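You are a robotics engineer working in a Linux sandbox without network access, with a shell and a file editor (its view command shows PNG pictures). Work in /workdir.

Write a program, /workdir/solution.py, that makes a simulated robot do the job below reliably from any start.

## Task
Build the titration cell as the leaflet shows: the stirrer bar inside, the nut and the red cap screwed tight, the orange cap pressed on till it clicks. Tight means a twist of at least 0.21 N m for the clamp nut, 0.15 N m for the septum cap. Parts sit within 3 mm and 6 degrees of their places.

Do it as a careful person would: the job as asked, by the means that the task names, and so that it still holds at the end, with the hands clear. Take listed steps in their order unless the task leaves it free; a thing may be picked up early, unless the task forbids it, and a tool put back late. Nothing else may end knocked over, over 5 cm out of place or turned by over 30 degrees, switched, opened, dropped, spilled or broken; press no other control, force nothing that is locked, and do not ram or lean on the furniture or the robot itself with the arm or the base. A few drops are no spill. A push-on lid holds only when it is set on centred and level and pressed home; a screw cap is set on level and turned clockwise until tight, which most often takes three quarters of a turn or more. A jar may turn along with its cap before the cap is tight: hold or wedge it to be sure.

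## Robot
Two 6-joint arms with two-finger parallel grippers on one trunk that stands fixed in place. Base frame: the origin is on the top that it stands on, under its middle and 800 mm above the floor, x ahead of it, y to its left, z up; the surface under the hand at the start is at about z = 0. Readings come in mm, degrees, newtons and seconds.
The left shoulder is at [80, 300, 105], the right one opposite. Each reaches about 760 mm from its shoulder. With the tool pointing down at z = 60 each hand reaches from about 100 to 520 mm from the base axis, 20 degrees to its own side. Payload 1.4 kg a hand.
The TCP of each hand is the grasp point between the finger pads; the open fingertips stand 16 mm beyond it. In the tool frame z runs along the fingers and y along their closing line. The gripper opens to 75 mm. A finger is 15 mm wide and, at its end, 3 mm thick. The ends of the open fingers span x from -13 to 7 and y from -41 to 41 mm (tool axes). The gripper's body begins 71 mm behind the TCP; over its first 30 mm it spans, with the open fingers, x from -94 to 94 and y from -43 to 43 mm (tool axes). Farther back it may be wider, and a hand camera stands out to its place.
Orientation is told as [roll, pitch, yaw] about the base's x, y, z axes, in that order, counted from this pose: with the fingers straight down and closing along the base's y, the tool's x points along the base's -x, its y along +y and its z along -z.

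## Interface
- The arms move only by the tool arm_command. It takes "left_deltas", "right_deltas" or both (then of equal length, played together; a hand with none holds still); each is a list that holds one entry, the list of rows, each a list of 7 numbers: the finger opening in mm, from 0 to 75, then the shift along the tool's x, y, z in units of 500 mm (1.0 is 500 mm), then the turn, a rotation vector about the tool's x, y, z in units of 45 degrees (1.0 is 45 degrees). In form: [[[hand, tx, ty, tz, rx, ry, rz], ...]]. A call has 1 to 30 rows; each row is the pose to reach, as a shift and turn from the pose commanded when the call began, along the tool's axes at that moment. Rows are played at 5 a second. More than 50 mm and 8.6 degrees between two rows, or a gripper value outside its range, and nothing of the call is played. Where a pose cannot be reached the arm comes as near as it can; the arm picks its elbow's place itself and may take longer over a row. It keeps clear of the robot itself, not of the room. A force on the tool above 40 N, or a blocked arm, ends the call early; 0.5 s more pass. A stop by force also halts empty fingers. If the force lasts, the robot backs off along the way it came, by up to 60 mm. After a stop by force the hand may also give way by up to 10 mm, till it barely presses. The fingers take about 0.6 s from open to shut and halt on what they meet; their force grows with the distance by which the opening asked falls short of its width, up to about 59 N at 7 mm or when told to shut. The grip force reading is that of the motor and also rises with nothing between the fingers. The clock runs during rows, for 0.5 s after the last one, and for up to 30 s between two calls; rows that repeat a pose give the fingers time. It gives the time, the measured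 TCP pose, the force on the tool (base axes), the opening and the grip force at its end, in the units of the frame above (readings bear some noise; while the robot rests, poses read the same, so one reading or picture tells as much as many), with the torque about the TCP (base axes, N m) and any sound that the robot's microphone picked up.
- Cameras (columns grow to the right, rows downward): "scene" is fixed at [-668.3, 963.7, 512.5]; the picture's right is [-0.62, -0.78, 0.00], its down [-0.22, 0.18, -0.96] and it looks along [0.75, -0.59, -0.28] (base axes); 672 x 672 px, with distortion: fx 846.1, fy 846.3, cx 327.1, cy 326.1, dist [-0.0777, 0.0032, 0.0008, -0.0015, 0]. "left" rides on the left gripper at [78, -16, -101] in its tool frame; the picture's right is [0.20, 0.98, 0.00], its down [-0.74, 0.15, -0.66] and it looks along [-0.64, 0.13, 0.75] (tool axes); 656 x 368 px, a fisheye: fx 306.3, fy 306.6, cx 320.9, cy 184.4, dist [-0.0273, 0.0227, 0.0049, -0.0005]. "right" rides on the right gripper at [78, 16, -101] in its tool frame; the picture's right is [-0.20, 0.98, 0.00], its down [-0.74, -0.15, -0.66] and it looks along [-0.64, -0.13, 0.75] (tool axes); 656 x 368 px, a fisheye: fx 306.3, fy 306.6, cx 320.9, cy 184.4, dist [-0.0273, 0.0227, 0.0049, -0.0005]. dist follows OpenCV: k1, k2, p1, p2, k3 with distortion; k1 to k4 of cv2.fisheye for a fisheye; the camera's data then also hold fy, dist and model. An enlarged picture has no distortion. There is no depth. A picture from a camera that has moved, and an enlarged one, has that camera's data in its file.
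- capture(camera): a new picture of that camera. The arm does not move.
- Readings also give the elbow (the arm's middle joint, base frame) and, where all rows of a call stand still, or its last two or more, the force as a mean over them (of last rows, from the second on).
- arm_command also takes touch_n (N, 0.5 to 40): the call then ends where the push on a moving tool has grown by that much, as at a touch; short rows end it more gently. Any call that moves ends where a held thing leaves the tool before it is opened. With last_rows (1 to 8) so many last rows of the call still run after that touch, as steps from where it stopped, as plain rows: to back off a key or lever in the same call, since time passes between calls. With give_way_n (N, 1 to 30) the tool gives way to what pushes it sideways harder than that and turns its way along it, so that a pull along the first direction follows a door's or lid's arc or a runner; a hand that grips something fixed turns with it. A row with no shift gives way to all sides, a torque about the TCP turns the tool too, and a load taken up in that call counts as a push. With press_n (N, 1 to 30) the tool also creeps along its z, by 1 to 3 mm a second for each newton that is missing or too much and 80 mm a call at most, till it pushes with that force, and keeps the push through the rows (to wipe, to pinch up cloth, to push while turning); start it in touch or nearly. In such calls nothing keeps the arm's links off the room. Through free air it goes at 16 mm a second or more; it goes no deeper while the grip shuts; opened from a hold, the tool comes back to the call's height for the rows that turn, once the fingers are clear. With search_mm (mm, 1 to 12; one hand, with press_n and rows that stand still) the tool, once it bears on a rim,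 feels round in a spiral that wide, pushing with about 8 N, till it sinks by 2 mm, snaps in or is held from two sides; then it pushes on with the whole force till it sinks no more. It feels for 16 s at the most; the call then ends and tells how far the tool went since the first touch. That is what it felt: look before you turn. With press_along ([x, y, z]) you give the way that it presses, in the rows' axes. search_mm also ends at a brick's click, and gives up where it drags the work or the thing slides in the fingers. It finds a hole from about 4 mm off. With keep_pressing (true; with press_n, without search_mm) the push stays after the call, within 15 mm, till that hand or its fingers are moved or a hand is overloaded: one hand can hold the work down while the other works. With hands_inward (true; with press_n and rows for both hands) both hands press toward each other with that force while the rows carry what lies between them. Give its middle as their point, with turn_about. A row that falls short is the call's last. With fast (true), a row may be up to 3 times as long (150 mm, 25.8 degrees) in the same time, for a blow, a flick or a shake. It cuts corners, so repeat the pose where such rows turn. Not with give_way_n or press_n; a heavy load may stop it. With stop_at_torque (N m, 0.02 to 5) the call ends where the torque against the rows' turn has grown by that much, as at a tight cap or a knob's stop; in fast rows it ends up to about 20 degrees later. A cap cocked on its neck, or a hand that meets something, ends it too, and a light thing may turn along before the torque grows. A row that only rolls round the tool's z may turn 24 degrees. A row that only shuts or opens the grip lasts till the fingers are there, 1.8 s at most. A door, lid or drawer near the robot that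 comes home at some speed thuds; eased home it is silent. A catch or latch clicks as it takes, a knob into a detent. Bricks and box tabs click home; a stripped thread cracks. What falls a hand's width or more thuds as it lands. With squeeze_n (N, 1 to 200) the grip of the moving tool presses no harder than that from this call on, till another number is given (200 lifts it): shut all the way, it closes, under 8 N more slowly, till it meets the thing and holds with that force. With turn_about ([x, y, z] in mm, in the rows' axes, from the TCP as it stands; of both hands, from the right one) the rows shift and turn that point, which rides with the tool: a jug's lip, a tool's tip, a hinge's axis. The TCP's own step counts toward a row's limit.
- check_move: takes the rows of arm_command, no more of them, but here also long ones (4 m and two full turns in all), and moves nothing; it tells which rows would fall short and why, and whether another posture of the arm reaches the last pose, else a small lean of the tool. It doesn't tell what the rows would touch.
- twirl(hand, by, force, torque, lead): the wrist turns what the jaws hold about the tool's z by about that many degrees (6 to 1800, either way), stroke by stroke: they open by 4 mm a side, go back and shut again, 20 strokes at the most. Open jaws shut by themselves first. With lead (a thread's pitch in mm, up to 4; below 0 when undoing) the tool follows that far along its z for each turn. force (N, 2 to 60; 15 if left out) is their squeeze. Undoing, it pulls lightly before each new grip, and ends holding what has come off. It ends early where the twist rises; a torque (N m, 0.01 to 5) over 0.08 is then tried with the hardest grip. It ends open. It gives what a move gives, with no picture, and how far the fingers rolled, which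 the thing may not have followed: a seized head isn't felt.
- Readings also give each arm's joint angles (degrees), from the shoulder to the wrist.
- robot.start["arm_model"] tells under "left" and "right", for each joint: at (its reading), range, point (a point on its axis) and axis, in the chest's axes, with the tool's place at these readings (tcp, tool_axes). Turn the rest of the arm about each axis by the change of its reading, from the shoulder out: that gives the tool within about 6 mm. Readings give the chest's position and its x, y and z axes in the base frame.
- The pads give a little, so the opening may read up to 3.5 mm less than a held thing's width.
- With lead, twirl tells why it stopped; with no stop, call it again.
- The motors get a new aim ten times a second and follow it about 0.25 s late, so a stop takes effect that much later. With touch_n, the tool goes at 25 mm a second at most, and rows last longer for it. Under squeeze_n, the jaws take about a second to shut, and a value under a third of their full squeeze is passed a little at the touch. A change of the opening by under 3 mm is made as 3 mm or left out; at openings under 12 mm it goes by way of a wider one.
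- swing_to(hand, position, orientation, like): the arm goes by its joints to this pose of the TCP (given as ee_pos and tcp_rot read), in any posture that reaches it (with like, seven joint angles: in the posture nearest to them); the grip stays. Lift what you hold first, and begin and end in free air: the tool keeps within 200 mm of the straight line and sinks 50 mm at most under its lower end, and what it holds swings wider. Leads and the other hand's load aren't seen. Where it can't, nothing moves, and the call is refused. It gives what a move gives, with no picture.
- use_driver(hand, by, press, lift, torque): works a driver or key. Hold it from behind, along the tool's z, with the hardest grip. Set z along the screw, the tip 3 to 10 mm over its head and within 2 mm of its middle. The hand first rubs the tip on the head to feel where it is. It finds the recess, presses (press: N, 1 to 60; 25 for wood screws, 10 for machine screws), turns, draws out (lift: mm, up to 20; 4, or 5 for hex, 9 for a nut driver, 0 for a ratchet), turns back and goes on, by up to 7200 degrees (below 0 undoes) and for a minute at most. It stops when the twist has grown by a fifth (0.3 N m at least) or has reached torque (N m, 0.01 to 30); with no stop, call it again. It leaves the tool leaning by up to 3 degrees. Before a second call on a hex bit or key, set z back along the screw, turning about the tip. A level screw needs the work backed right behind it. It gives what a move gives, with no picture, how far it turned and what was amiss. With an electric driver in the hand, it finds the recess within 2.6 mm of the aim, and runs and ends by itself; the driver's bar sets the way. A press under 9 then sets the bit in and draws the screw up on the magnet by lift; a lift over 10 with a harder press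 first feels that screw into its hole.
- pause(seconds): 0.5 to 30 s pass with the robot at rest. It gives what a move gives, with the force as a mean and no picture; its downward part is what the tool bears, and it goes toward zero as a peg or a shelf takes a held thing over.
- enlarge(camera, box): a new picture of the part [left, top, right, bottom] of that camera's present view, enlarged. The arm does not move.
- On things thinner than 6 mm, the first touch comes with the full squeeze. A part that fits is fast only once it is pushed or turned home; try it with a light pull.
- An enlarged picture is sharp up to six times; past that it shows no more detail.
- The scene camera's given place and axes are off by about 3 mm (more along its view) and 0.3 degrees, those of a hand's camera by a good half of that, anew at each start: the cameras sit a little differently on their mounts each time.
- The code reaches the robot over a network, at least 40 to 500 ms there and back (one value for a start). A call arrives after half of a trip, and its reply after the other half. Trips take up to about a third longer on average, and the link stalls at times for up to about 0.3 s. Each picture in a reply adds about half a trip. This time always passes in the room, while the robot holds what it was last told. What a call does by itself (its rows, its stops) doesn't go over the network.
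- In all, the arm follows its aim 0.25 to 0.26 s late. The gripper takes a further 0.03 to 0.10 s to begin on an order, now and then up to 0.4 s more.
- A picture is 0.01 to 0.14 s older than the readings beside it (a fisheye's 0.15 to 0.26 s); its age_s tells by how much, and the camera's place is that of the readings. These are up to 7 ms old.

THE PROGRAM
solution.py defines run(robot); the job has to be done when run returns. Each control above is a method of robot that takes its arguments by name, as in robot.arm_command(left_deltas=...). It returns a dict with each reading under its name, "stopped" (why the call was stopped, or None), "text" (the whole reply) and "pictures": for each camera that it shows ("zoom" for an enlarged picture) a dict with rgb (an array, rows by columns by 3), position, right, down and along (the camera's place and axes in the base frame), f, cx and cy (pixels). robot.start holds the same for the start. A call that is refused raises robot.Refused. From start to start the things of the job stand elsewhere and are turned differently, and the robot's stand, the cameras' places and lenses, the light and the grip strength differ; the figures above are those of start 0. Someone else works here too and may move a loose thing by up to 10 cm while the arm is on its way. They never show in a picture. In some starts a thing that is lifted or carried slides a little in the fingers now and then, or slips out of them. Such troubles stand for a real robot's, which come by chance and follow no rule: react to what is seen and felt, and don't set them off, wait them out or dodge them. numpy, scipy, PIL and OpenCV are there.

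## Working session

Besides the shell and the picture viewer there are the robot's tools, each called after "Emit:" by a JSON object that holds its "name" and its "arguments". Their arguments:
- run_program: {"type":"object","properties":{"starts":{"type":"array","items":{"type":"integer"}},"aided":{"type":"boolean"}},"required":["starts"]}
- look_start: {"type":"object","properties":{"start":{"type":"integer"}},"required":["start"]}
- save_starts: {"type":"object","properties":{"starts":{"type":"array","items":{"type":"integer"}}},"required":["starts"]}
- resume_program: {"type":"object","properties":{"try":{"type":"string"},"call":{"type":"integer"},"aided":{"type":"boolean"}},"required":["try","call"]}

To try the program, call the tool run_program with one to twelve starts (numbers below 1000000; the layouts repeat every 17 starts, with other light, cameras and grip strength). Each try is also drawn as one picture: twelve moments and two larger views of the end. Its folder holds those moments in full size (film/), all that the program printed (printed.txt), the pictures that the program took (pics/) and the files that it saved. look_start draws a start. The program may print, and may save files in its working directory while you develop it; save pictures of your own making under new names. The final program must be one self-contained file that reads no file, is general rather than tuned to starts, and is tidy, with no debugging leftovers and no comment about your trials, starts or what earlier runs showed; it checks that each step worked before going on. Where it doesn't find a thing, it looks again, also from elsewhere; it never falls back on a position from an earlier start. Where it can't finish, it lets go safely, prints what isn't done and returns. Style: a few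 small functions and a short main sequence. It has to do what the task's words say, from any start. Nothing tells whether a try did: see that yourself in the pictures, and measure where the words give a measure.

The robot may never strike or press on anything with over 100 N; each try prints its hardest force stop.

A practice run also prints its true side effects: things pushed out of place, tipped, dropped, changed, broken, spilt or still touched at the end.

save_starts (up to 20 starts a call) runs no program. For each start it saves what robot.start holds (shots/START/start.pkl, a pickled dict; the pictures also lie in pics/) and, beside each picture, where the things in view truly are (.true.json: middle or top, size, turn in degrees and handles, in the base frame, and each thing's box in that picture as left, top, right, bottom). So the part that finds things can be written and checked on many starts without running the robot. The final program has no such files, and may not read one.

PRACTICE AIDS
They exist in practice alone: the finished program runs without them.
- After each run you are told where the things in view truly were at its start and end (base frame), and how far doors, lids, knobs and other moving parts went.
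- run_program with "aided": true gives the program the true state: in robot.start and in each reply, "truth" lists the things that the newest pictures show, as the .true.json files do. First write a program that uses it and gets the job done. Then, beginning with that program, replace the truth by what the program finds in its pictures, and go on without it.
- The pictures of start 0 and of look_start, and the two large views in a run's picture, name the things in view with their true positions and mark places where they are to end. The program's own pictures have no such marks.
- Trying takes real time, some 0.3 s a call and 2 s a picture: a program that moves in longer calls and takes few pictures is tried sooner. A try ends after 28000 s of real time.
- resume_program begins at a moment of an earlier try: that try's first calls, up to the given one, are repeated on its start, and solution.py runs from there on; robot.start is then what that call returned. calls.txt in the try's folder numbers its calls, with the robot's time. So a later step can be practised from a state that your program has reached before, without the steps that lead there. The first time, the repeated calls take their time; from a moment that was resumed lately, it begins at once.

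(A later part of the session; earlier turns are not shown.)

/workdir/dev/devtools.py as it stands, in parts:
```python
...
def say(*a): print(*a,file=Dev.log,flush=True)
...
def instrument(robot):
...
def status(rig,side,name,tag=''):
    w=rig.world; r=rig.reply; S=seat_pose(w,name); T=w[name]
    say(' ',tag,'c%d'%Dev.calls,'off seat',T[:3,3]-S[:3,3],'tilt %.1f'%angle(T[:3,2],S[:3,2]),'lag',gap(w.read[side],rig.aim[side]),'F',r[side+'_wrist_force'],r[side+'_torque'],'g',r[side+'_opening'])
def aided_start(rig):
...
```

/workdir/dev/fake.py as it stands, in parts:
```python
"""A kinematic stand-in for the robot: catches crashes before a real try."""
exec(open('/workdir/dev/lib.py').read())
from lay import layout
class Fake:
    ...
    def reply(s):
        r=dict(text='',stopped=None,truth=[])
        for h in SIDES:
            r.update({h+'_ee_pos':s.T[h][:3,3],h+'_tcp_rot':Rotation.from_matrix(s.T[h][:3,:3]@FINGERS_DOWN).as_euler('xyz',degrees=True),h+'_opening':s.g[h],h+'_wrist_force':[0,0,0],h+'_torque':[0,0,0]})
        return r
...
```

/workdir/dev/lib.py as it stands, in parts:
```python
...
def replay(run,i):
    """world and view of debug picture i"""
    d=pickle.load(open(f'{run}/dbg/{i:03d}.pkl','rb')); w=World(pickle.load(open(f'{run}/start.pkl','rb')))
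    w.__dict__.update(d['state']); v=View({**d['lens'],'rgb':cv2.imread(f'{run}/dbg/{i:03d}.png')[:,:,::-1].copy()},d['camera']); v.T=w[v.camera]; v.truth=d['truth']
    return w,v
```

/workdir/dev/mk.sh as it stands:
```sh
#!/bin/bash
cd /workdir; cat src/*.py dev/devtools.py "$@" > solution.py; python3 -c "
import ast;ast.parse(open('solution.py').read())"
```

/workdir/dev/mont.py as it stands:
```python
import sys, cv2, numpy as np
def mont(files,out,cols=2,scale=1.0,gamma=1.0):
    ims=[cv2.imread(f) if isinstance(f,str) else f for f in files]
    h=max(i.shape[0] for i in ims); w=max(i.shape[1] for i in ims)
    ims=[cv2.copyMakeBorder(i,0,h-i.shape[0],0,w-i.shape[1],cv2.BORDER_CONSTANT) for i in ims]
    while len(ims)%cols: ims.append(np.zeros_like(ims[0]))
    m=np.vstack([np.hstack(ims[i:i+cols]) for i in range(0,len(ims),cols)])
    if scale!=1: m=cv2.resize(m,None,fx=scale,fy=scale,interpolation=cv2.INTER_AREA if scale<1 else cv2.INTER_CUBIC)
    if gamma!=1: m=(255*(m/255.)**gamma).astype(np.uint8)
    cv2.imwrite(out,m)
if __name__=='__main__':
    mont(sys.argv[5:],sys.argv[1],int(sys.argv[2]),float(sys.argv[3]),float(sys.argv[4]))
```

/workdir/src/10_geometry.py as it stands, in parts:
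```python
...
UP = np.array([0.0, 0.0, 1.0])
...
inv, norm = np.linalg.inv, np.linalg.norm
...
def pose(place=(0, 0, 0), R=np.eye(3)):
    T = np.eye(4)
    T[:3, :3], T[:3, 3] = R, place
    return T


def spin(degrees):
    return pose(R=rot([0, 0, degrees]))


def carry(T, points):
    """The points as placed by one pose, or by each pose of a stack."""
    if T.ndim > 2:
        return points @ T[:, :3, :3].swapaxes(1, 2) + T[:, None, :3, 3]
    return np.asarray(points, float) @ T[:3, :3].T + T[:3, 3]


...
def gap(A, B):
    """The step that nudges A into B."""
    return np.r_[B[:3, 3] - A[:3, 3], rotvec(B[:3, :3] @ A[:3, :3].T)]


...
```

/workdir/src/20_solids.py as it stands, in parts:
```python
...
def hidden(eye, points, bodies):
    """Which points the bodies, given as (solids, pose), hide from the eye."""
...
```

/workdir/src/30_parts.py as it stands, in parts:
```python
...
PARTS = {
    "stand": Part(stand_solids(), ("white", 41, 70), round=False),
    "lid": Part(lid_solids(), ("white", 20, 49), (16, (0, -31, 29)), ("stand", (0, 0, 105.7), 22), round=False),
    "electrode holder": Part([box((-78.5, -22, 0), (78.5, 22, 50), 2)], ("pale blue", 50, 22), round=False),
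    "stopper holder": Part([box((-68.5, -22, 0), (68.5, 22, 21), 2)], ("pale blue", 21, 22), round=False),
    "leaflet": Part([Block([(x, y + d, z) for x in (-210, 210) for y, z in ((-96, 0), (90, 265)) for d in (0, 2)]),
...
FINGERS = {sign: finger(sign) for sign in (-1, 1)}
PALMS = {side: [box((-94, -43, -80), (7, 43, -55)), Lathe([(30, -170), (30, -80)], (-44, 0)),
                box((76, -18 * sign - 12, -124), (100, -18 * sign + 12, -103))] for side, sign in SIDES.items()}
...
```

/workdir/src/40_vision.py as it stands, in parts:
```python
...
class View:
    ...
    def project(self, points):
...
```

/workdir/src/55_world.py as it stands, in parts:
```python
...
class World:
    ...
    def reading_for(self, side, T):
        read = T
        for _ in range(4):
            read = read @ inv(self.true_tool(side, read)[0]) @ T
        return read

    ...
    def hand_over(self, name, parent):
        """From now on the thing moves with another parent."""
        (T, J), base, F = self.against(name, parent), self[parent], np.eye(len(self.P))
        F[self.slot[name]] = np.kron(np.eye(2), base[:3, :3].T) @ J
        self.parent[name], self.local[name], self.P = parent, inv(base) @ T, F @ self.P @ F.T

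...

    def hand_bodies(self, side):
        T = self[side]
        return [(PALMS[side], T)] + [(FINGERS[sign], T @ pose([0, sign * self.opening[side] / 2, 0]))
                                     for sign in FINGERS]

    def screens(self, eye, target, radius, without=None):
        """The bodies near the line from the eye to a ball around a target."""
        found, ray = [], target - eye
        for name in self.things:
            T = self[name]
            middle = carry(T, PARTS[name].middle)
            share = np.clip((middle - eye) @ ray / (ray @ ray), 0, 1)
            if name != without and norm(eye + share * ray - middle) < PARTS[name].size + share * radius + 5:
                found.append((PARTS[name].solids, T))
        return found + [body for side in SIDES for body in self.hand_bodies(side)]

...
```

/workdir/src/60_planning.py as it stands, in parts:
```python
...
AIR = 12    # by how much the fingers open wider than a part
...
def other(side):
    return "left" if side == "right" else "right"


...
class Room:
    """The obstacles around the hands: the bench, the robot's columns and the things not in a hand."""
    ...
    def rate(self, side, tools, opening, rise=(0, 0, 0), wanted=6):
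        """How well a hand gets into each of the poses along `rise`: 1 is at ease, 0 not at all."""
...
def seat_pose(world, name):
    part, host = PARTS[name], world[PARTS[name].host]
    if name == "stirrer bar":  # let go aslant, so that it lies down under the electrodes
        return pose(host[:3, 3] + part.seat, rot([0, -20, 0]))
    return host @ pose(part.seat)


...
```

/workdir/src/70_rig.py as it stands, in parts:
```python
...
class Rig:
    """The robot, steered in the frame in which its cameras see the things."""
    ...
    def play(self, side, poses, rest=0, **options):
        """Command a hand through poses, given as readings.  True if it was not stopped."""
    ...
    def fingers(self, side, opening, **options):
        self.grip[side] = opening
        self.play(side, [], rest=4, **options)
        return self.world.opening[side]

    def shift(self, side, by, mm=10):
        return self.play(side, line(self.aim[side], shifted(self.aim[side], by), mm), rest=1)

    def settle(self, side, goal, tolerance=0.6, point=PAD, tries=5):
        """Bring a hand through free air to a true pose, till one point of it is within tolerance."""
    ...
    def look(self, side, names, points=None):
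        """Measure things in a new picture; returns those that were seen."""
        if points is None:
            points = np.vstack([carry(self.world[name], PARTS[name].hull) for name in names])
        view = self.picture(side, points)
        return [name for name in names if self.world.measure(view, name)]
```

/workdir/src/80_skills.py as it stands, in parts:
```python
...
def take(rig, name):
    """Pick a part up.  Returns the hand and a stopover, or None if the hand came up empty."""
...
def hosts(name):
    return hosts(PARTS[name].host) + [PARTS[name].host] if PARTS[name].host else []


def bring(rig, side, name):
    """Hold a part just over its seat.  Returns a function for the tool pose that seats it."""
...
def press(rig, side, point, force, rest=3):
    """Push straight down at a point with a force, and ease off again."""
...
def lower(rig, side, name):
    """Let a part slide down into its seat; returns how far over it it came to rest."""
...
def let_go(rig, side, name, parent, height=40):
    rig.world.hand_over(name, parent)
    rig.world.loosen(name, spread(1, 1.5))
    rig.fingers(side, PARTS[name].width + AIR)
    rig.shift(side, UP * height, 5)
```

Emit:
{"name": "run_program", "arguments": {"starts": [6], "aided": true}}

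```text
start 6: the program crashed; ended at 244 s after 134 calls; force stops 0; side effects: none; picture: runs/011_start6/film.png
truly, at the start (base frame, mm): titration stand middle [353.0, -87.0, 67.0], turned -166.0 degrees; cell lid middle [339.0, 112.0, 24.0], turned -162.0 degrees; stirrer bar middle [187.0, -424.0, 15.0], turned -121.0 degrees; septum middle [170.0, -372.0, 8.0], turned 27.0 degrees; yellow stopper middle [290.0, -260.0, 16.0], turned 104.0 degrees; blue indicator electrode middle [478.0, -353.0, 65.0], turned -96.0 degrees; green generator electrode middle [311.0, -493.0, 49.0], turned 23.0 degrees; drying tube middle [472.0, -409.0, 69.0], turned -96.0 degrees; clamp nut middle [192.0, -93.0, 9.0], turned -179.0 degrees; septum cap middle [437.0, 162.0, 11.0], turned -22.0 degrees; drying tube cap middle [195.0, 69.0, 8.0], turned -97.0 degrees; leaflet middle [581.0, 155.0, 133.0], turned -89.0 degrees; stopper holder middle [260.0, -390.0, 11.0], turned -90.0 degrees; electrode holder middle [478.0, -353.0, 25.0], turned -96.0 degrees
truly, at the end (base frame, mm): titration stand middle [353.0, -87.0, 67.0], turned -166.0 degrees; cell lid middle [355.0, -94.0, 129.0], turned -166.0 degrees; stirrer bar middle [342.0, -75.0, 50.0], turned -101.0 degrees; yellow stopper middle [290.0, -260.0, 16.0], turned 104.0 degrees; blue indicator electrode middle [478.0, -353.0, 65.0], turned -96.0 degrees; green generator electrode middle [311.0, -493.0, 49.0], turned 23.0 degrees; drying tube middle [472.0, -409.0, 69.0], turned -96.0 degrees; clamp nut middle [192.0, -93.0, 9.0], turned -179.0 degrees; septum cap middle [437.0, 162.0, 11.0], turned -22.0 degrees; drying tube cap middle [195.0, 69.0, 8.0], turned -97.0 degrees; stopper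 holder middle [260.0, -390.0, 11.0], turned -90.0 degrees; electrode holder middle [478.0, -353.0, 25.0], turned -96.0 degrees
Traceback (most recent call last):
  File "solution.py", line 1173, in run
    side,stop=take(rig,name); say(side,stop,'held',w.local[name][:3,3],w.local[name][:3,2],rig.reply[side+'_opening'])
    ^^^^^^^^^
TypeError: cannot unpack non-iterable NoneType object
```

```bash
cd /workdir && cat runs/011_start6/log.txt; ls runs/011_start6 runs/011_start6/dbg | head -20
```

```text
  p1 l stand 0.79 [ 3.1  4.8 -6.2  1.1  1.5  2. ] chi 2 est-true [ 0.   0.  -0.5] 0
  p2 l stand 0.59 [ 6.8  5.1  4.9 -0.2 -0.5  0.1] chi 23 est-true [ 0.1 -0.1 -0.5] 0
left [ 0.3  0.   0.4 -1.6 -1.1 -2.2 -0.5  0.3 -0.   0.3 -1.8  1.7  0.2 -0.1 -0.  -0.1  0.  -0.  -0. ]
  p3 r stand 0.37 [ 3.7 -5.2  0.7  0.4 -0.2  2.7] chi 9 est-true [ 0.3 -0.  -0.5] 0
  p4 r stand 0.51 [-7.   6.3 -5.9 -1.2  2.5  0.4] chi 33 est-true [ 0.6 -0.1 -0.5] 0
right [-0.7  1.8 -1.  -0.2 -0.3  0.9  0.1 -0.1 -0.   0.1 -5.3  0.6  2.3 -0.1 -0.1  0.   0.  -0.  -0. ]
== stirrer bar
  p5 r stirrer bar 0.52 [-4.3 -2.9  1.9  0.1  1.   0. ] chi 9 est-true [ 0.  0. -1.] 0
  p6 r stirrer bar 0.64 [0.1 0.4 1.1 0.3 0.8 0. ] chi 4 est-true [-0.2 -0.2 -1. ] 0
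  p7 r stirrer bar 0.64 [ 0.3  0.9  0.9 -0.2  0.9 -0. ] chi 7 est-true [-0.2 -0.2 -1. ] 0
  p8 r stirrer bar 0.62 [ 1.9  0.8  1.3  0.8 -1.7 -0. ] chi 7 est-true [-1.1  0.2 -1.8] 1
right None held [-0.1  0.7 32.7] [-0. -0. -1.] 6.5
  p9 r stand 0.74 [ 1.4 -0.9 -2.3 -1.   0.5  0. ] chi 21 est-true [ 1.5 -0.  -0.6] 0
  p9 r stirrer bar 0.55 [-0.1 -0.  -0.1 -0.3  1.3 -0.1] chi 1 est-true [ 3.9 -0.6 -1.7] 21
  p10 l stand 0.64 [-1.6 -3.  -1.1 -0.   0.4 -0.1] chi 7 est-true [ 1.6  0.1 -0.6] 0
  p10 l stirrer bar 0.66 [-1.2  1.8  1.3 -0.1 -0.3 -0. ] chi 3 est-true [ 4.3 -0.6 -1.7] 21
  p11 r stand 0.75 [ 0.1 -0.3  0.1 -0.1  0.   0. ] chi 2 est-true [ 1.8  0.1 -0.6] 0
  p11 r stirrer bar 0.65 [-0.1 -0.   0.  -0.7  0.2 -0.3] chi 3 est-true [ 2.6 -0.5 -0.8] 21
  p12 l stand 0.64 [ 0.  -0.5  0.  -0.1  0.   0. ] chi 3 est-true [ 1.8  0.1 -0.6] 0
  p12 l stirrer bar 0.70 [-0.   1.4  0.5 -0.  -0.1 -0. ] chi 0 est-true [ 2.6 -0.4 -0.8] 21
  p13 r stand 0.74 [ 0.5 -0.5 -0.1  0.   0.  -0.1] chi 11 est-true [ 1.8  0.1 -0.6] 0
  p13 r stirrer bar 0.61 [-0.1 -0.   0.1 -0.4  0.2 -0.2] chi 1 est-true [ 3.1 -0.6 -1.6] 21
  p14 l stand 0.64 [ 0.1 -0.1  0.1 -0.   0.   0. ] chi 2 est-true [ 1.8  0.1 -0.6] 0
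  p14 l stirrer bar 0.65 [-0.2  0.4  0.2 -0.   0.   0. ] chi 1 est-true [ 3.  -0.5 -1.6] 21
  over c60 off seat [-0.4 -0.1 50.7] tilt 0.1 lag [ 0.3 -0.   0.2 -0.  -0.   0.2] F [0.1, -0.6, -0.3] [0.05, 0.01, 0.01] g 6.6
  down c64 off seat [-1.1  0.2 -0. ] tilt 0.1 lag [ 0.6 -0.7 -3.  -0.2  0.2  0.2] F [1.2, 1.6, 0.2] [0.01, 0.04, 0.01] g 6.6
  eased c65 off seat [-1.3  0.3 -0. ] tilt 0.1 lag [ 0.8 -0.8 -1.7 -0.2  0.2  0.2] F [1.4, 0.0, 0.5] [-0.02, 0.03, 0.01] g 6.6
  p15 l stand 0.68 [ 0.1  0.6  0.1  0.1 -0.   0. ] chi 4 est-true [ 1.8  0.1 -0.6] 0
  p15 l stirrer bar 0.22 [ 3.2 -0.5  0.3  0.3  2.1  0.1] chi 10 est-true [ 7.3 -2.1 27.1] 90
  p16 r stand 0.77 [ 0.7 -0.5 -0.3 -0.3 -0.  -0.1] chi 5 est-true [ 1.8  0.1 -0.6] 0
  p16 r stirrer bar 0.16 [-2.2 -1.8 -0.2  0.8  0.1  0.3] chi 6 est-true [ 7.  -2.1 27.2] 90
  end c69 off seat [-1.6  0.3  0.1] tilt 0.2 lag [ 0.5  0.7 -0.3 -0.1  0.1  0.3] F [-1.7, -1.3, -0.9] [0.04, -0.01, 0.0] g 19.6
== lid
  p17 l lid 0.81 [0.5 1.1 0.2 0.2 0.9 0.1] chi 8 est-true [ 0.   0.  -0.8] 0
  p18 l lid none
  p19 l lid none
  p20 l lid none
left None held [ -7.7 -10.5  56.2] [-0.5 -0.  -0.9] 15.0
  p21 l stand none
  p21 l lid none
  p22 r stand 0.73 [ 0.7  0.6 -3.1 -0.7  0.2 -0.1] chi 23 est-true [ 1.6  0.1 -0.6] 0
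  p22 r lid 0.79 [-0.7 -1.4 -2.4  0.5  0.2  0.5] chi 4 est-true [2.  1.4 2.5] 1
  p23 l stand none
  p23 l lid none
  p24 r stand 0.74 [ 0.2  0.1 -0.2 -0.1  0.  -0. ] chi 2 est-true [ 1.4  0.2 -0.6] 0
  p24 r lid 0.79 [ 0.3  0.1  0.2 -0.1 -0.1  0. ] chi 2 est-true [ 1.8 -0.   0.6] 0
  p25 l stand none
  p25 l lid none
  p26 r stand 0.75 [ 0.3  0.  -0.3 -0.   0.  -0. ] chi 2 est-true [ 1.4  0.2 -0.6] 0
  p26 r lid 0.80 [-0.4 -0.4 -0.3 -0.1 -0.  -0. ] chi 5 est-true [1.7 0.1 0.4] 0
  over c117 off seat [ 0.6 -0.8 26.1] tilt 0.1 lag [-0.4  0.6 -0.8  0.1  0.1 -0.1] F [0.8, 0.0, -0.6] [0.09, 0.02, -0.04] g 15.0
  down c121 off seat [-0.1 -1.2  0.2] tilt 0.2 lag [ 0.3  1.  -6.1  0.2  0.2 -0.1] F [0.8, -0.3, 2.7] [0.17, 0.13, -0.04] g 15.0
  eased c122 off seat [ 0.1 -1.   0.3] tilt 0.2 lag [ 0.1  0.8 -2.9  0.2  0.2 -0.1] F [-0.3, 0.2, -0.8] [0.12, 0.06, -0.01] g 15.0
  p27 r stand 0.69 [ 0.1 -0.1 -0.2 -0.   0.  -0. ] chi 1 est-true [ 1.4  0.2 -0.6] 0
  p27 r lid 0.77 [-0.3  0.1  0.1  0.3  0.2 -0. ] chi 0 est-true [1.6 0.3 0.2] 0
  p28 l stand none
  p28 l lid none
  end c126 off seat [-0.2 -0.9  0.4] tilt 0.1 lag [ -3.9   4.6 -10.1   2.2   1.6  -0.4] F [-2.0, 1.1, -1.7] [-0.05, -0.04, 0.0] g 27.9
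== clamp nut
  p29 l clamp nut none
runs/011_start6:
calls.txt
dbg
film
film.png
log.txt
pics
printed.txt
solution.py
start.pkl

runs/011_start6/dbg:
001.jpg
001.pkl
001.png
002.jpg
002.pkl
002.png
003.jpg
003.pkl
```

```bash
cd /workdir && python3 dev/mont.py /tmp/m.png 3 0.7 1 runs/011_start6/dbg/{008.jpg,013.jpg,017.jpg,018.png,023.png,029.png}; python3 - <<'E'
exec(open('/workdir/dev/lib.py').read())
for i,n in((18,'lid'),(29,'clamp nut')):
    w,v=replay('runs/011_start6',i); T=w[n]; print(v.project(T[:3,3]),v.eye,w['left'][:3,3],w.opening)
    P=carry(T,PARTS[n].hull)
    for s,B in w.screens(v.eye,T[:3,3],50,n): print(len(s),hidden(v.eye,P,[(s,B)]).mean(),[hidden(v.eye,P,[([x],B)]).mean().round(2) for x in s])
E
```

```text
[351.69 329.97] [234.66 242.04 113.39] [322.23 159.69  59.31] {'left': 27.5, 'right': 19.6}
2 0.0 [np.float64(0.0), np.float64(0.0)]
3 1.0 [np.float64(0.0), np.float64(0.0), np.float64(1.0)]
2 0.02877697841726619 [np.float64(0.03), np.float64(0.0)]
2 0.014388489208633094 [np.float64(0.01), np.float64(0.0)]
3 0.0 [np.float64(0.0), np.float64(0.0), np.float64(0.0)]
2 0.0 [np.float64(0.0), np.float64(0.0)]
2 0.0 [np.float64(0.0), np.float64(0.0)]
[343.99 272.99] [151.73  36.15  87.79] [190.97 -86.76  59.27] {'left': 40.0, 'right': 19.6}
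4 0.0 [np.float64(0.0), np.float64(0.0), np.float64(0.0), np.float64(0.0)]
3 1.0 [np.float64(0.0), np.float64(0.0), np.float64(1.0)]
2 0.0 [np.float64(0.0), np.float64(0.0)]
2 0.0 [np.float64(0.0), np.float64(0.0)]
3 0.0 [np.float64(0.0), np.float64(0.0), np.float64(0.0)]
2 0.0 [np.float64(0.0), np.float64(0.0)]
2 0.0 [np.float64(0.0), np.float64(0.0)]
```

View /tmp/m.png

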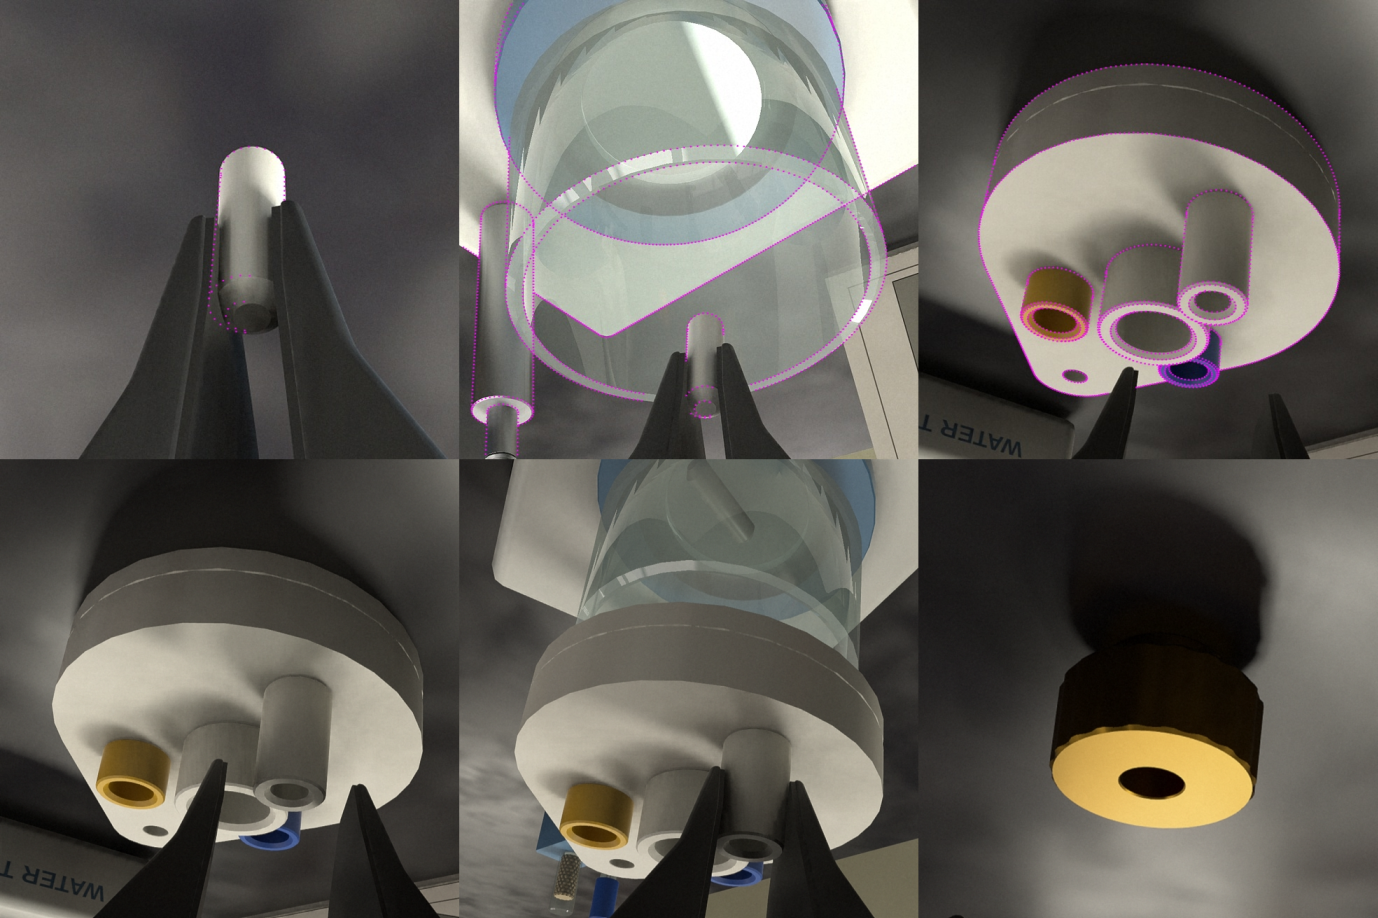

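```bash
cd /workdir && python3 - <<'E'
s=open('src/55_world.py').read()
a=s.index('    def hand_bodies'); b=s.index('    def screens')
s=s[:a]+'''    def hand_bodies(self, side):
        T = self[side]
        return [(PALMS[side][:2], T)] + [(FINGERS[sign], T @ pose([0, sign * self.opening[side] / 2, 0]))
                                         for sign in FINGERS]

'''+s[b:]
open('src/55_world.py','w').write(s)
s=open('src/80_skills.py').read()
s+='''

def about(point, degrees):
    return pose(point) @ spin(degrees) @ pose(-point)


def stroke_range(world, side, name):
    """How far the hand can swing clockwise and back about a part's axis, in degrees."""
    room, axis = Room(world, [name]), seat_pose(world, name)[:3, 3]
    steps = np.arange(1, 25) * 5
    free = [room.rate(side, np.array([about(axis, way * a) @ world[side] for a in steps]), PARTS[name].width + AIR)
            for way in (-1, 1)]
    return [5 * int(np.cumprod(scores > 0.25).sum()) for scores in free]


def swing_hand(rig, side, axis, degrees, step, **options):
    world, count = rig.world, int(abs(degrees) / step) + 1
    offset = rig.aim[side] @ inv(world.reading_for(side, world[side]))
    path = [offset @ world.reading_for(side, about(axis, degrees * (k + 1) / count) @ world[side]) for k in range(count)]
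    return rig.play(side, path, rest=3, **options)
'''
open('src/80_skills.py','w').write(s)
E
cat > dev/main7.py <<'E'
def screw_test(rig,side,name,limit):
    w=rig.world; total=0; axis=seat_pose(w,name)[:3,3]
    for stroke in range(12):
        cw,ccw=stroke_range(w,side,name); say('range',cw,ccw)
        for k in range(cw//10):
            a=w[side]; swing_hand(rig,side,axis,-10,3); total+=gap(a,w[side])[5]; status(rig,side,name,'turn %d'%total)
            if gap(w.read[side],rig.aim[side])[5]<-limit: return
        back=min(cw//10*10+ccw,110); w.hand_over(name,'lid'); goal=about(axis,back)@w[side]
        rig.fingers(side,PARTS[name].width+AIR); rig.aim[side]=w.read[side]; swing_hand(rig,side,axis,back,6); rig.settle(side,goal,0.7)
        rig.look(side,['lid',name]); rig.fingers(side,0); w.hand_over(name,side); rig.shift(side,-UP*3)
def run(robot):
    rig=Rig(instrument(robot)); w=rig.world
    aided_start(rig)
    for name in ['lid','clamp nut','septum','red cap']:
        say('==',name)
        side,stop=take(rig,name); say(side,stop,'held',w.local[name][:3,3],w.local[name][:3,2],rig.reply[side+'_opening'])
        bring(rig,side,name); status(rig,side,name,'over')
        left,behind=lower(rig,side,name); status(rig,side,name,'down')
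        rig.shift(side,UP*(behind-3),1.5); status(rig,side,name,'eased')
        if name in('clamp nut','red cap'): screw_test(rig,side,name,4.5)
        if name=='septum':
            for f in(5,10,20): press(rig,side,w[name][:3,3],f); status(rig,side,name,'pressed')
        let_go(rig,side,name,PARTS[name].host,60 if name=='stirrer bar' else 35)
        rig.look(other(side),hosts(name)+[name]); rig.look(side,hosts(name)+[name]); status(rig,side,name,'end')
E
dev/mk.sh dev/main7.py
```

```text
(no output)
```

Emit:
{"name": "run_program", "arguments": {"starts": [6], "aided": true}}

```text
start 6: the program ran to its end; ended at 983 s after 588 calls; force stops 0; side effects: none; picture: runs/012_start6/film.png
truly, at the start (base frame, mm): titration stand middle [353.0, -87.0, 67.0], turned -166.0 degrees; cell lid middle [339.0, 112.0, 24.0], turned -162.0 degrees; stirrer bar middle [187.0, -424.0, 15.0], turned -121.0 degrees; septum middle [170.0, -372.0, 8.0], turned 27.0 degrees; yellow stopper middle [290.0, -260.0, 16.0], turned 104.0 degrees; blue indicator electrode middle [478.0, -353.0, 65.0], turned -96.0 degrees; green generator electrode middle [311.0, -493.0, 49.0], turned 23.0 degrees; drying tube middle [472.0, -409.0, 69.0], turned -96.0 degrees; clamp nut middle [192.0, -93.0, 9.0], turned -179.0 degrees; septum cap middle [437.0, 162.0, 11.0], turned -22.0 degrees; drying tube cap middle [195.0, 69.0, 8.0], turned -97.0 degrees; leaflet middle [581.0, 155.0, 133.0], turned -89.0 degrees; stopper holder middle [260.0, -390.0, 11.0], turned -90.0 degrees; electrode holder middle [478.0, -353.0, 25.0], turned -96.0 degrees
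truly, at the end (base frame, mm): titration stand middle [353.0, -88.0, 67.0], turned -166.0 degrees; cell lid middle [355.0, -93.0, 129.0], turned -166.0 degrees; stirrer bar middle [187.0, -424.0, 15.0], turned -121.0 degrees; yellow stopper middle [290.0, -260.0, 16.0], turned 104.0 degrees; blue indicator electrode middle [478.0, -353.0, 65.0], turned -96.0 degrees; green generator electrode middle [311.0, -493.0, 49.0], turned 23.0 degrees; drying tube middle [472.0, -409.0, 69.0], turned -96.0 degrees; clamp nut middle [192.0, -88.0, 9.0], turned 177.0 degrees; septum cap middle [343.0, -47.0, 157.0], turned 131.0 degrees; drying tube cap middle [195.0, 69.0, 8.0], turned -97.0 degrees; leaflet middle [581.0, 155.0, 133.0], turned -89.0 degrees; electrode holder middle [478.0, -353.0, 25.0], turned -96.0 degrees; stopper holder middle [260.0, -390.0, 11.0], turned -90.0 degrees
```

```bash
cd /workdir; grep -v "^  p.* stand" runs/012_start6/log.txt | cut -c1-170 | awk '/== clamp/{f=1} f' | head -90
```

```text
== clamp nut
  p17 l clamp nut 0.66 [-0.1 -2.2  1.1  0.1  0.3  0.1] chi 3 est-true [ 0.   0.  -0.5] 0
  p18 l clamp nut 0.70 [ 0.3  0.8  1.  -0.   0.2  0. ] chi 6 est-true [-0.1 -0.1 -0.5] 0
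  p19 l clamp nut 0.71 [-0.   0.5  0.3 -0.1  0.2  0. ] chi 1 est-true [-0.  -0.1 -0.4] 0
   ! 106 ['stopped in row 7 (left hand): the held thing left the tool; the commanded pose is now the measured one']
  p20 l clamp nut 0.19 [1.1 0.  0.1 0.3 0.4 0. ] chi 3 est-true [-0.1 -4.4 21.6] 0
left None held [ 9.9 -0.  20. ] [-0.6  0.  -0.8] 0.0
  p21 l lid 0.41 [-0.2  0.6  2.2 -0.4 -0.3  0. ] chi 51 est-true [ 0.4  1.  -0.3] 0
  p21 l clamp nut 0.25 [-1.4  1.2 -3.4 -0.6 -1.5  0. ] chi 12 est-true [175.7 -55.1 146.5] 0
  p22 r lid 0.78 [ 0.4 -0.1 -0.6 -0.   0.  -0.1] chi 4 est-true [0.5 0.9 0.2] 0
  p22 r clamp nut 0.11 [-1.1  0.4  0.6 -0.1 -0.4  0. ] chi 1 est-true [175.9 -55.3 146.3] 0
  p23 l lid 0.85 [-0.4  0.3  0.2 -0.2 -0.   0. ] chi 4 est-true [0.6 0.8 0.1] 0
  p23 l clamp nut 0.27 [ 1.5 -0.5  2.   1.5  1.4  0. ] chi 8 est-true [176.8 -53.2 139.4] 0
  p24 r lid 0.78 [ 0.2 -0.  -0.3  0.   0.  -0. ] chi 2 est-true [0.5 0.8 0.1] 0
  p24 r clamp nut 0.13 [ 0.4  0.4  5.1  0.7  0.9 -0. ] chi 15 est-true [176.9 -53.2 139.3] 0
  p25 l lid 0.86 [-0.  -0.1  0.3 -0.1 -0.  -0. ] chi 5 est-true [0.6 0.7 0. ] 0
  p25 l clamp nut 0.30 [-0.6 -0.1 -2.   0.5 -1.5 -0. ] chi 6 est-true [176.5 -53.7 137.4] 0
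  p26 r lid 0.78 [ 0.3 -0.3 -0.3  0.   0.  -0.1] chi 9 est-true [0.4 0.8 0.1] 0
  p26 r clamp nut 0.13 [-0.1  0.1 -0.2 -0.1 -0.4 -0. ] chi 3 est-true [175.6 -54.  135.4] 0
  over c136 off seat [0.6 0.  9.5] tilt 0.2 lag [-0.6  0.2  1.6  0.  -0.1 -0. ] F [-2.3, 2.9, -1.1] [-0.03, -0.03, 0.0] g 0.0
  down c139 off seat [ 1.3 -1.5  0.1] tilt 0.6 lag [-1.3  1.7 -6.1  0.5  0.2 -0. ] F [0.7, -0.8, 4.1] [0.05, 0.03, 0.02] g 0.0
  eased c140 off seat [ 1.3 -1.6  0.2] tilt 0.6 lag [-1.3  1.8 -1.4  0.5  0.2 -0. ] F [-1.5, 2.2, -1.3] [-0.02, -0.02, 0.0] g 0.0
range 30 60
  turn -9 c141 off seat [ 1.3 -1.3  0.5] tilt 0.4 lag [-1.6  1.4 -1.7  0.4  0.3 -0.6] F [-1.5, 0.2, -0.1] [-0.01, 0.0, 0.06] g 0.0
  turn -19 c142 off seat [ 0.8 -1.3  0.2] tilt 0.3 lag [-1.4  1.2 -1.4  0.2  0.1 -0.6] F [-1.3, 2.0, -0.3] [-0.01, -0.03, 0.04] g 0.0
  turn -29 c143 off seat [ 1.4 -2.1  0.4] tilt 0.2 lag [-2.2  2.  -1.6  0.1  0.2 -0.5] F [0.3, -0.3, 2.5] [0.03, 0.02, 0.01] g 0.0
   ! 145 ['left hand out of reach, approached as far as the arm can: row 16 (row 16: the arm would meet the other arm; short by 1.0 mm and 7.0 degrees)']
   ! 146 ['left hand out of reach, approached as far as the arm can: row 2 (row 2: the arm would meet the other arm; short by 4.0 mm and 6.0 degrees)']
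  p27 l lid 0.77 [-3.7 -0.5  0.3  0.2 -0.1  0.2] chi 17 est-true [1.5 0.7 0. ] 0
  p27 l clamp nut 0.15 [ 0.8 -0.4  2.5 -0.3  0.1 -0. ] chi 14 est-true [178.  -55.6 126.5] 0
range 80 10
   ! 150 ['stopped in row 5 (left hand): the held thing left the tool; the commanded pose is now the measured one']
  turn -38 c150 off seat [1.1 1.4 2.8] tilt 1.3 lag [0. 0. 0. 0. 0. 0.] F [0.6, -0.2, 0.9] [-0.03, 0.0, 0.0] g 0.0
  turn -48 c151 off seat [1.4 0.3 2.4] tilt 1.8 lag [-0.1  1.   0.3 -0.3  0.3 -0.1] F [1.1, -0.9, 1.4] [0.01, 0.0, 0.02] g 0.0
  turn -58 c152 off seat [ 1.2 -0.   2.8] tilt 1.6 lag [-0.1  1.1 -0.1 -0.3  0.1 -0.1] F [0.7, -1.2, 1.8] [0.03, 0.03, 0.02] g 0.0
  turn -68 c153 off seat [ 0.7 -0.1  2.7] tilt 1.4 lag [ 0.2  0.9  0.1 -0.  -0.  -0.4] F [0.2, -0.1, 1.1] [0.03, 0.03, 0.06] g 0.0
  turn -78 c154 off seat [-0.1  0.6  5. ] tilt 1.4 lag [ 0.8 -0.  -2.2  0.1  0.1 -0.1] F [-2.2, 1.7, -1.1] [-0.02, 0.0, 0.06] g 0.0
  turn -88 c155 off seat [2.  0.  5.2] tilt 1.6 lag [-1.1  0.5 -2.2  0.5  0.3 -0.3] F [-2.3, 1.9, -1.2] [-0.01, -0.02, 0.03] g 0.0
  turn -98 c156 off seat [1.  0.3 5.5] tilt 1.6 lag [-0.3 -0.  -2.7  0.1  0.4 -0.1] F [-2.5, 1.9, -1.0] [-0.01, -0.02, 0.03] g 0.0
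  turn -108 c157 off seat [-0.4 -0.   4. ] tilt 1.3 lag [ 1.   0.1 -1.2  0.1  0.1 -0.4] F [0.0, -1.0, 0.4] [0.02, -0.01, 0.06] g 0.0
   ! 159 ['left hand out of reach, approached as far as the arm can: row 14 (row 14: the arm would meet the other arm; short by 1.0 mm and 3.0 degrees)']
   ! 160 ['left hand out of reach, approached as far as the arm can: row 2 (row 2: the arm would meet the other arm; short by 1.0 mm and 5.0 degrees)']
  p28 l lid 0.78 [-1.9  0.1  0.   0.1 -0.   0.3] chi 5 est-true [1.5 0.7 0. ] 0
  p28 l clamp nut 0.21 [-0.  -1.9  4.3 -0.2  0.2 -0.1] chi 17 est-true [175.9 -53.7 130.1] 0
range 75 10
  turn -117 c164 off seat [ 1.5 -0.8  1. ] tilt 1.8 lag [-0.4  0.5 -0.  -0.6  0.6 -0.9] F [0.9, -1.1, 2.8] [0.03, 0.0, 0.03] g 0.0
  turn -127 c165 off seat [ 1.  -2.2  0.8] tilt 1.3 lag [-0.5  1.6  0.1 -0.5  0.1 -0.7] F [1.0, -1.2, 2.6] [0.07, 0.01, 0.02] g 0.0
  turn -137 c166 off seat [ 0.6 -2.3  0.8] tilt 1.5 lag [-0.5  1.5  0.2 -0.1  0.2 -0.7] F [-0.3, -0.5, 0.7] [0.0, 0.0, 0.05] g 0.0
  turn -147 c167 off seat [-0.1 -1.9  0.9] tilt 1.5 lag [-0.3  1.   0.1 -0.1  0.3 -0.5] F [-0.6, 0.9, 0.4] [0.03, -0.02, 0.0] g 0.0
  turn -157 c168 off seat [-0.9 -1.2  1.3] tilt 1.3 lag [ 0.1  0.4 -0.3 -0.2  0.3 -0.5] F [-0.9, -0.3, 0.8] [-0.01, -0.02, 0.0] g 0.0
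  turn -167 c169 off seat [-1.5 -1.1  0.9] tilt 1.2 lag [ 0.4  0.5  0.1 -0.2  0.2 -0.8] F [-1.7, 1.1, -0.8] [-0.02, -0.04, 0.06] g 0.0
  turn -177 c170 off seat [-1.6 -0.5  1.5] tilt 0.9 lag [ 0.3  0.2 -0.5 -0.4  0.1 -0.9] F [-3.0, 2.2, -1.3] [-0.01, -0.03, 0.08] g 0.0
   ! 172 ['left hand out of reach, approached as far as the arm can: row 13 (row 13: the arm would meet the other arm; short by 0.0 mm and 4.0 degrees)']
   ! 173 ['left hand out of reach, approached as far as the arm can: row 2 (row 2: the arm would meet the other arm; short by 2.0 mm and 5.0 degrees)']
  p29 l lid 0.76 [-1.6  0.3  0.3  0.  -0.1  0.1] chi 4 est-true [ 1.5 -0.3  0. ] 0
  p29 l clamp nut 0.33 [-0.3 -1.7  6.  -0.2  0.3 -0. ] chi 20 est-true [174.8 -54.2 127.3] 0
range 75 15
  turn -186 c177 off seat [ 0.3 -1.6  6.1] tilt 0.9 lag [-1.7  0.4 -2.9 -0.6  1.1 -0.9] F [0.5, -2.0, 3.3] [0.05, 0.0, 0.04] g 0.0
  turn -196 c178 off seat [ 1.1 -3.7  3.5] tilt 0.9 lag [-3.1  2.4 -0.2  0.1  0.5 -0.8] F [1.7, -2.2, 1.8] [0.01, -0.03, 0.05] g 0.0
  turn -206 c179 off seat [ 1.1 -5.2  1.7] tilt 1.0 lag [-3.8  3.7  1.6  0.2  0.7 -0.8] F [1.6, -2.8, 1.0] [0.02, 0.01, 0.01] g 0.0
  turn -216 c180 off seat [-0.5 -4.7  2.4] tilt 0.8 lag [-3.2  3.2  0.9  0.2  0.8 -0.8] F [-1.1, 1.5, -0.5] [0.02, 0.0, 0.07] g 0.0
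  turn -227 c181 off seat [-3.3 -2.5  5.5] tilt 0.7 lag [-1.3  1.1 -2.1  0.1  0.8 -0.6] F [-2.0, 0.7, -2.0] [-0.01, -0.06, 0.03] g 0.0
  turn -237 c182 off seat [-4.5 -2.7  4.8] tilt 0.6 lag [-0.6  2.  -1.3 -0.1  0.5 -0.6] F [0.7, -1.1, 0.2] [0.09, 0.03, 0.06] g 0.0
  turn -247 c183 off seat [-6.  -1.4  5.1] tilt 0.7 lag [ 0.4  1.4 -1.5  0.2  0.6 -0.4] F [-2.2, 1.7, -1.1] [-0.01, -0.05, 0.03] g 0.0
   ! 185 ['left hand out of reach, approached as far as the arm can: row 13 (row 13: the arm would meet the other arm; short by 1.0 mm and 4.0 degrees)']
   ! 186 ['left hand out of reach, approached as far as the arm can: row 1 (row 1: the arm would meet the other arm; short by 1.0 mm and 3.0 degrees)']
  p30 l lid 0.76 [-1.2  0.8  0.3  0.2  0.1 -0.1] chi 4 est-true [ 1.6 -0.2 -0. ] 0
  p30 l clamp nut 0.28 [-0.2  3.   1.3  0.2 -0.  -0. ] chi 8 est-true [170.6 -55.1 130.9] 0
range 80 10
  turn -256 c190 off seat [-3.7 -4.5  0.9] tilt 0.3 lag [-2.3  4.1  0.7  0.   0.8 -0.8] F [1.8, -3.4, 1.4] [0.05, 0.0, 0.02] g 0.0
  turn -266 c191 off seat [-4.3 -3.3  0.5] tilt 0.3 lag [-2.5  3.7  1.1  0.2  0.7 -0.6] F [1.9, -3.0, 1.8] [0.02, -0.02, 0.05] g 0.0
  turn -276 c192 off seat [-4.4 -1.7  0.4] tilt 0.1 lag [-2.9  3.   1.2  0.   0.9 -0.8] F [1.5, -0.7, 0.5] [-0.03, -0.06, 0.03] g 0.0
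  turn -286 c193 off seat [-8.  -0.8  1.1] tilt 0.6 lag [ 0.2  2.9  0.6  0.   0.5 -0.4] F [0.5, -0.6, 1.1] [-0.05, 0.03, 0.02] g 0.0
  turn -296 c194 off seat [-9.3  3.   2.5] tilt 1.0 lag [ 1.3  0.6 -0.7 -0.1  0.1 -0.8] F [-1.9, 2.0, -1.7] [-0.04, -0.06, 0.01] g 0.0
  turn -306 c195 off seat [-9.3  4.3  2.2] tilt 1.3 lag [ 1.9  0.9 -0.4 -0.3  0.1 -0.4] F [-1.7, 2.3, -2.3] [-0.02, -0.03, 0.01] g 0.0
  turn -316 c196 off seat [-6.8  5.2  2.5] tilt 1.2 lag [ 0.3  1.5 -0.6 -0.1  0.2 -0.7] F [-0.2, 0.3, 0.5] [0.01, -0.02, 0.05] g 0.0
  turn -326 c197 off seat [-7.2  7.3  2.2] tilt 1.6 lag [ 1.6  0.6 -0.3 -0.4  0.  -0.8] F [-1.7, 1.1, -1.4] [-0.02, -0.01, 0.07] g 0.0
   ! 199 ['left hand out of reach, approached as far as the arm can: row 15 (row 15: the arm would meet the other arm; short by 2.0 mm and 6.0 degrees)']
   ! 200 ['left hand out of reach, approached as far as the arm can: row 1 (row 1: the arm would meet the other arm; short by 5.0 mm and 3.0 degrees)']
  p31 l lid 0.73 [-1.3  0.2  0.4  0.1 -0.   0.4] chi 4 est-true [ 1.6  0.8 -0. ] 0
  p31 l clamp nut 0.33 [ 1.6  3.2  2.9  0.  -0.1  0. ] chi 15 est-true [169.2 -46.6 127.9] 0
range 60 15
  turn -336 c204 off seat [-5.5  9.4 -7.5] tilt 2.7 lag [ 1.6  1.9 10.1 -0.9 -0.4 -0.4] F [1.4, -2.7, 1.1] [0.04, 0.02, 0.02] g 0.0
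  turn -346 c205 off seat [-3.2  9.3 -7.6] tilt 2.7 lag [ 0.9  2.7 10.2 -0.8 -0.5 -0.3] F [0.4, -1.9, 0.7] [-0.03, 0.01, 0.01] g 0.0
  turn -355 c206 off seat [-2.2 10.8 -7.1] tilt 2.9 lag [ 1.6  1.7  9.8 -0.9 -0.5 -0.4] F [-0.2, 0.1, -0.9] [0.0, -0.02, 0.0] g 0.0
  turn -365 c207 off seat [ 0.5  9.8 -6.8] tilt 2.6 lag [ 0.5  2.9  9.2 -0.4 -0.2 -0.6] F [1.0, -2.2, 0.6] [0.02, 0.0, 0.02] g 0.0
  turn -376 c208 off seat [ 2.1 10.5 -2.2] tilt 2.3 lag [ 0.9  1.8  4.4 -0.1 -0.2 -0.2] F [-1.3, 1.7, -0.4] [-0.01, -0.01, -0.02] g 0.0
  turn -385 c209 off seat [ 3.2 10.7  2.1] tilt 2.7 lag [ 1.7  1.   0.3 -0.1  0.2 -0.3] F [-3.5, 1.9, -0.8] [0.01, 0.0, 0.02] g 0.0
   ! 211 ['left hand out of reach, approached as far as the arm can: row 11 (row 11: the arm would meet the other arm; short by 2.0 mm and 5.0 degrees)']
   ! 212 ['left hand out of reach, approached as far as the arm can: row 1 (row 1: the arm would meet the other arm; short by 1.0 mm and 3.0 degrees)']
```

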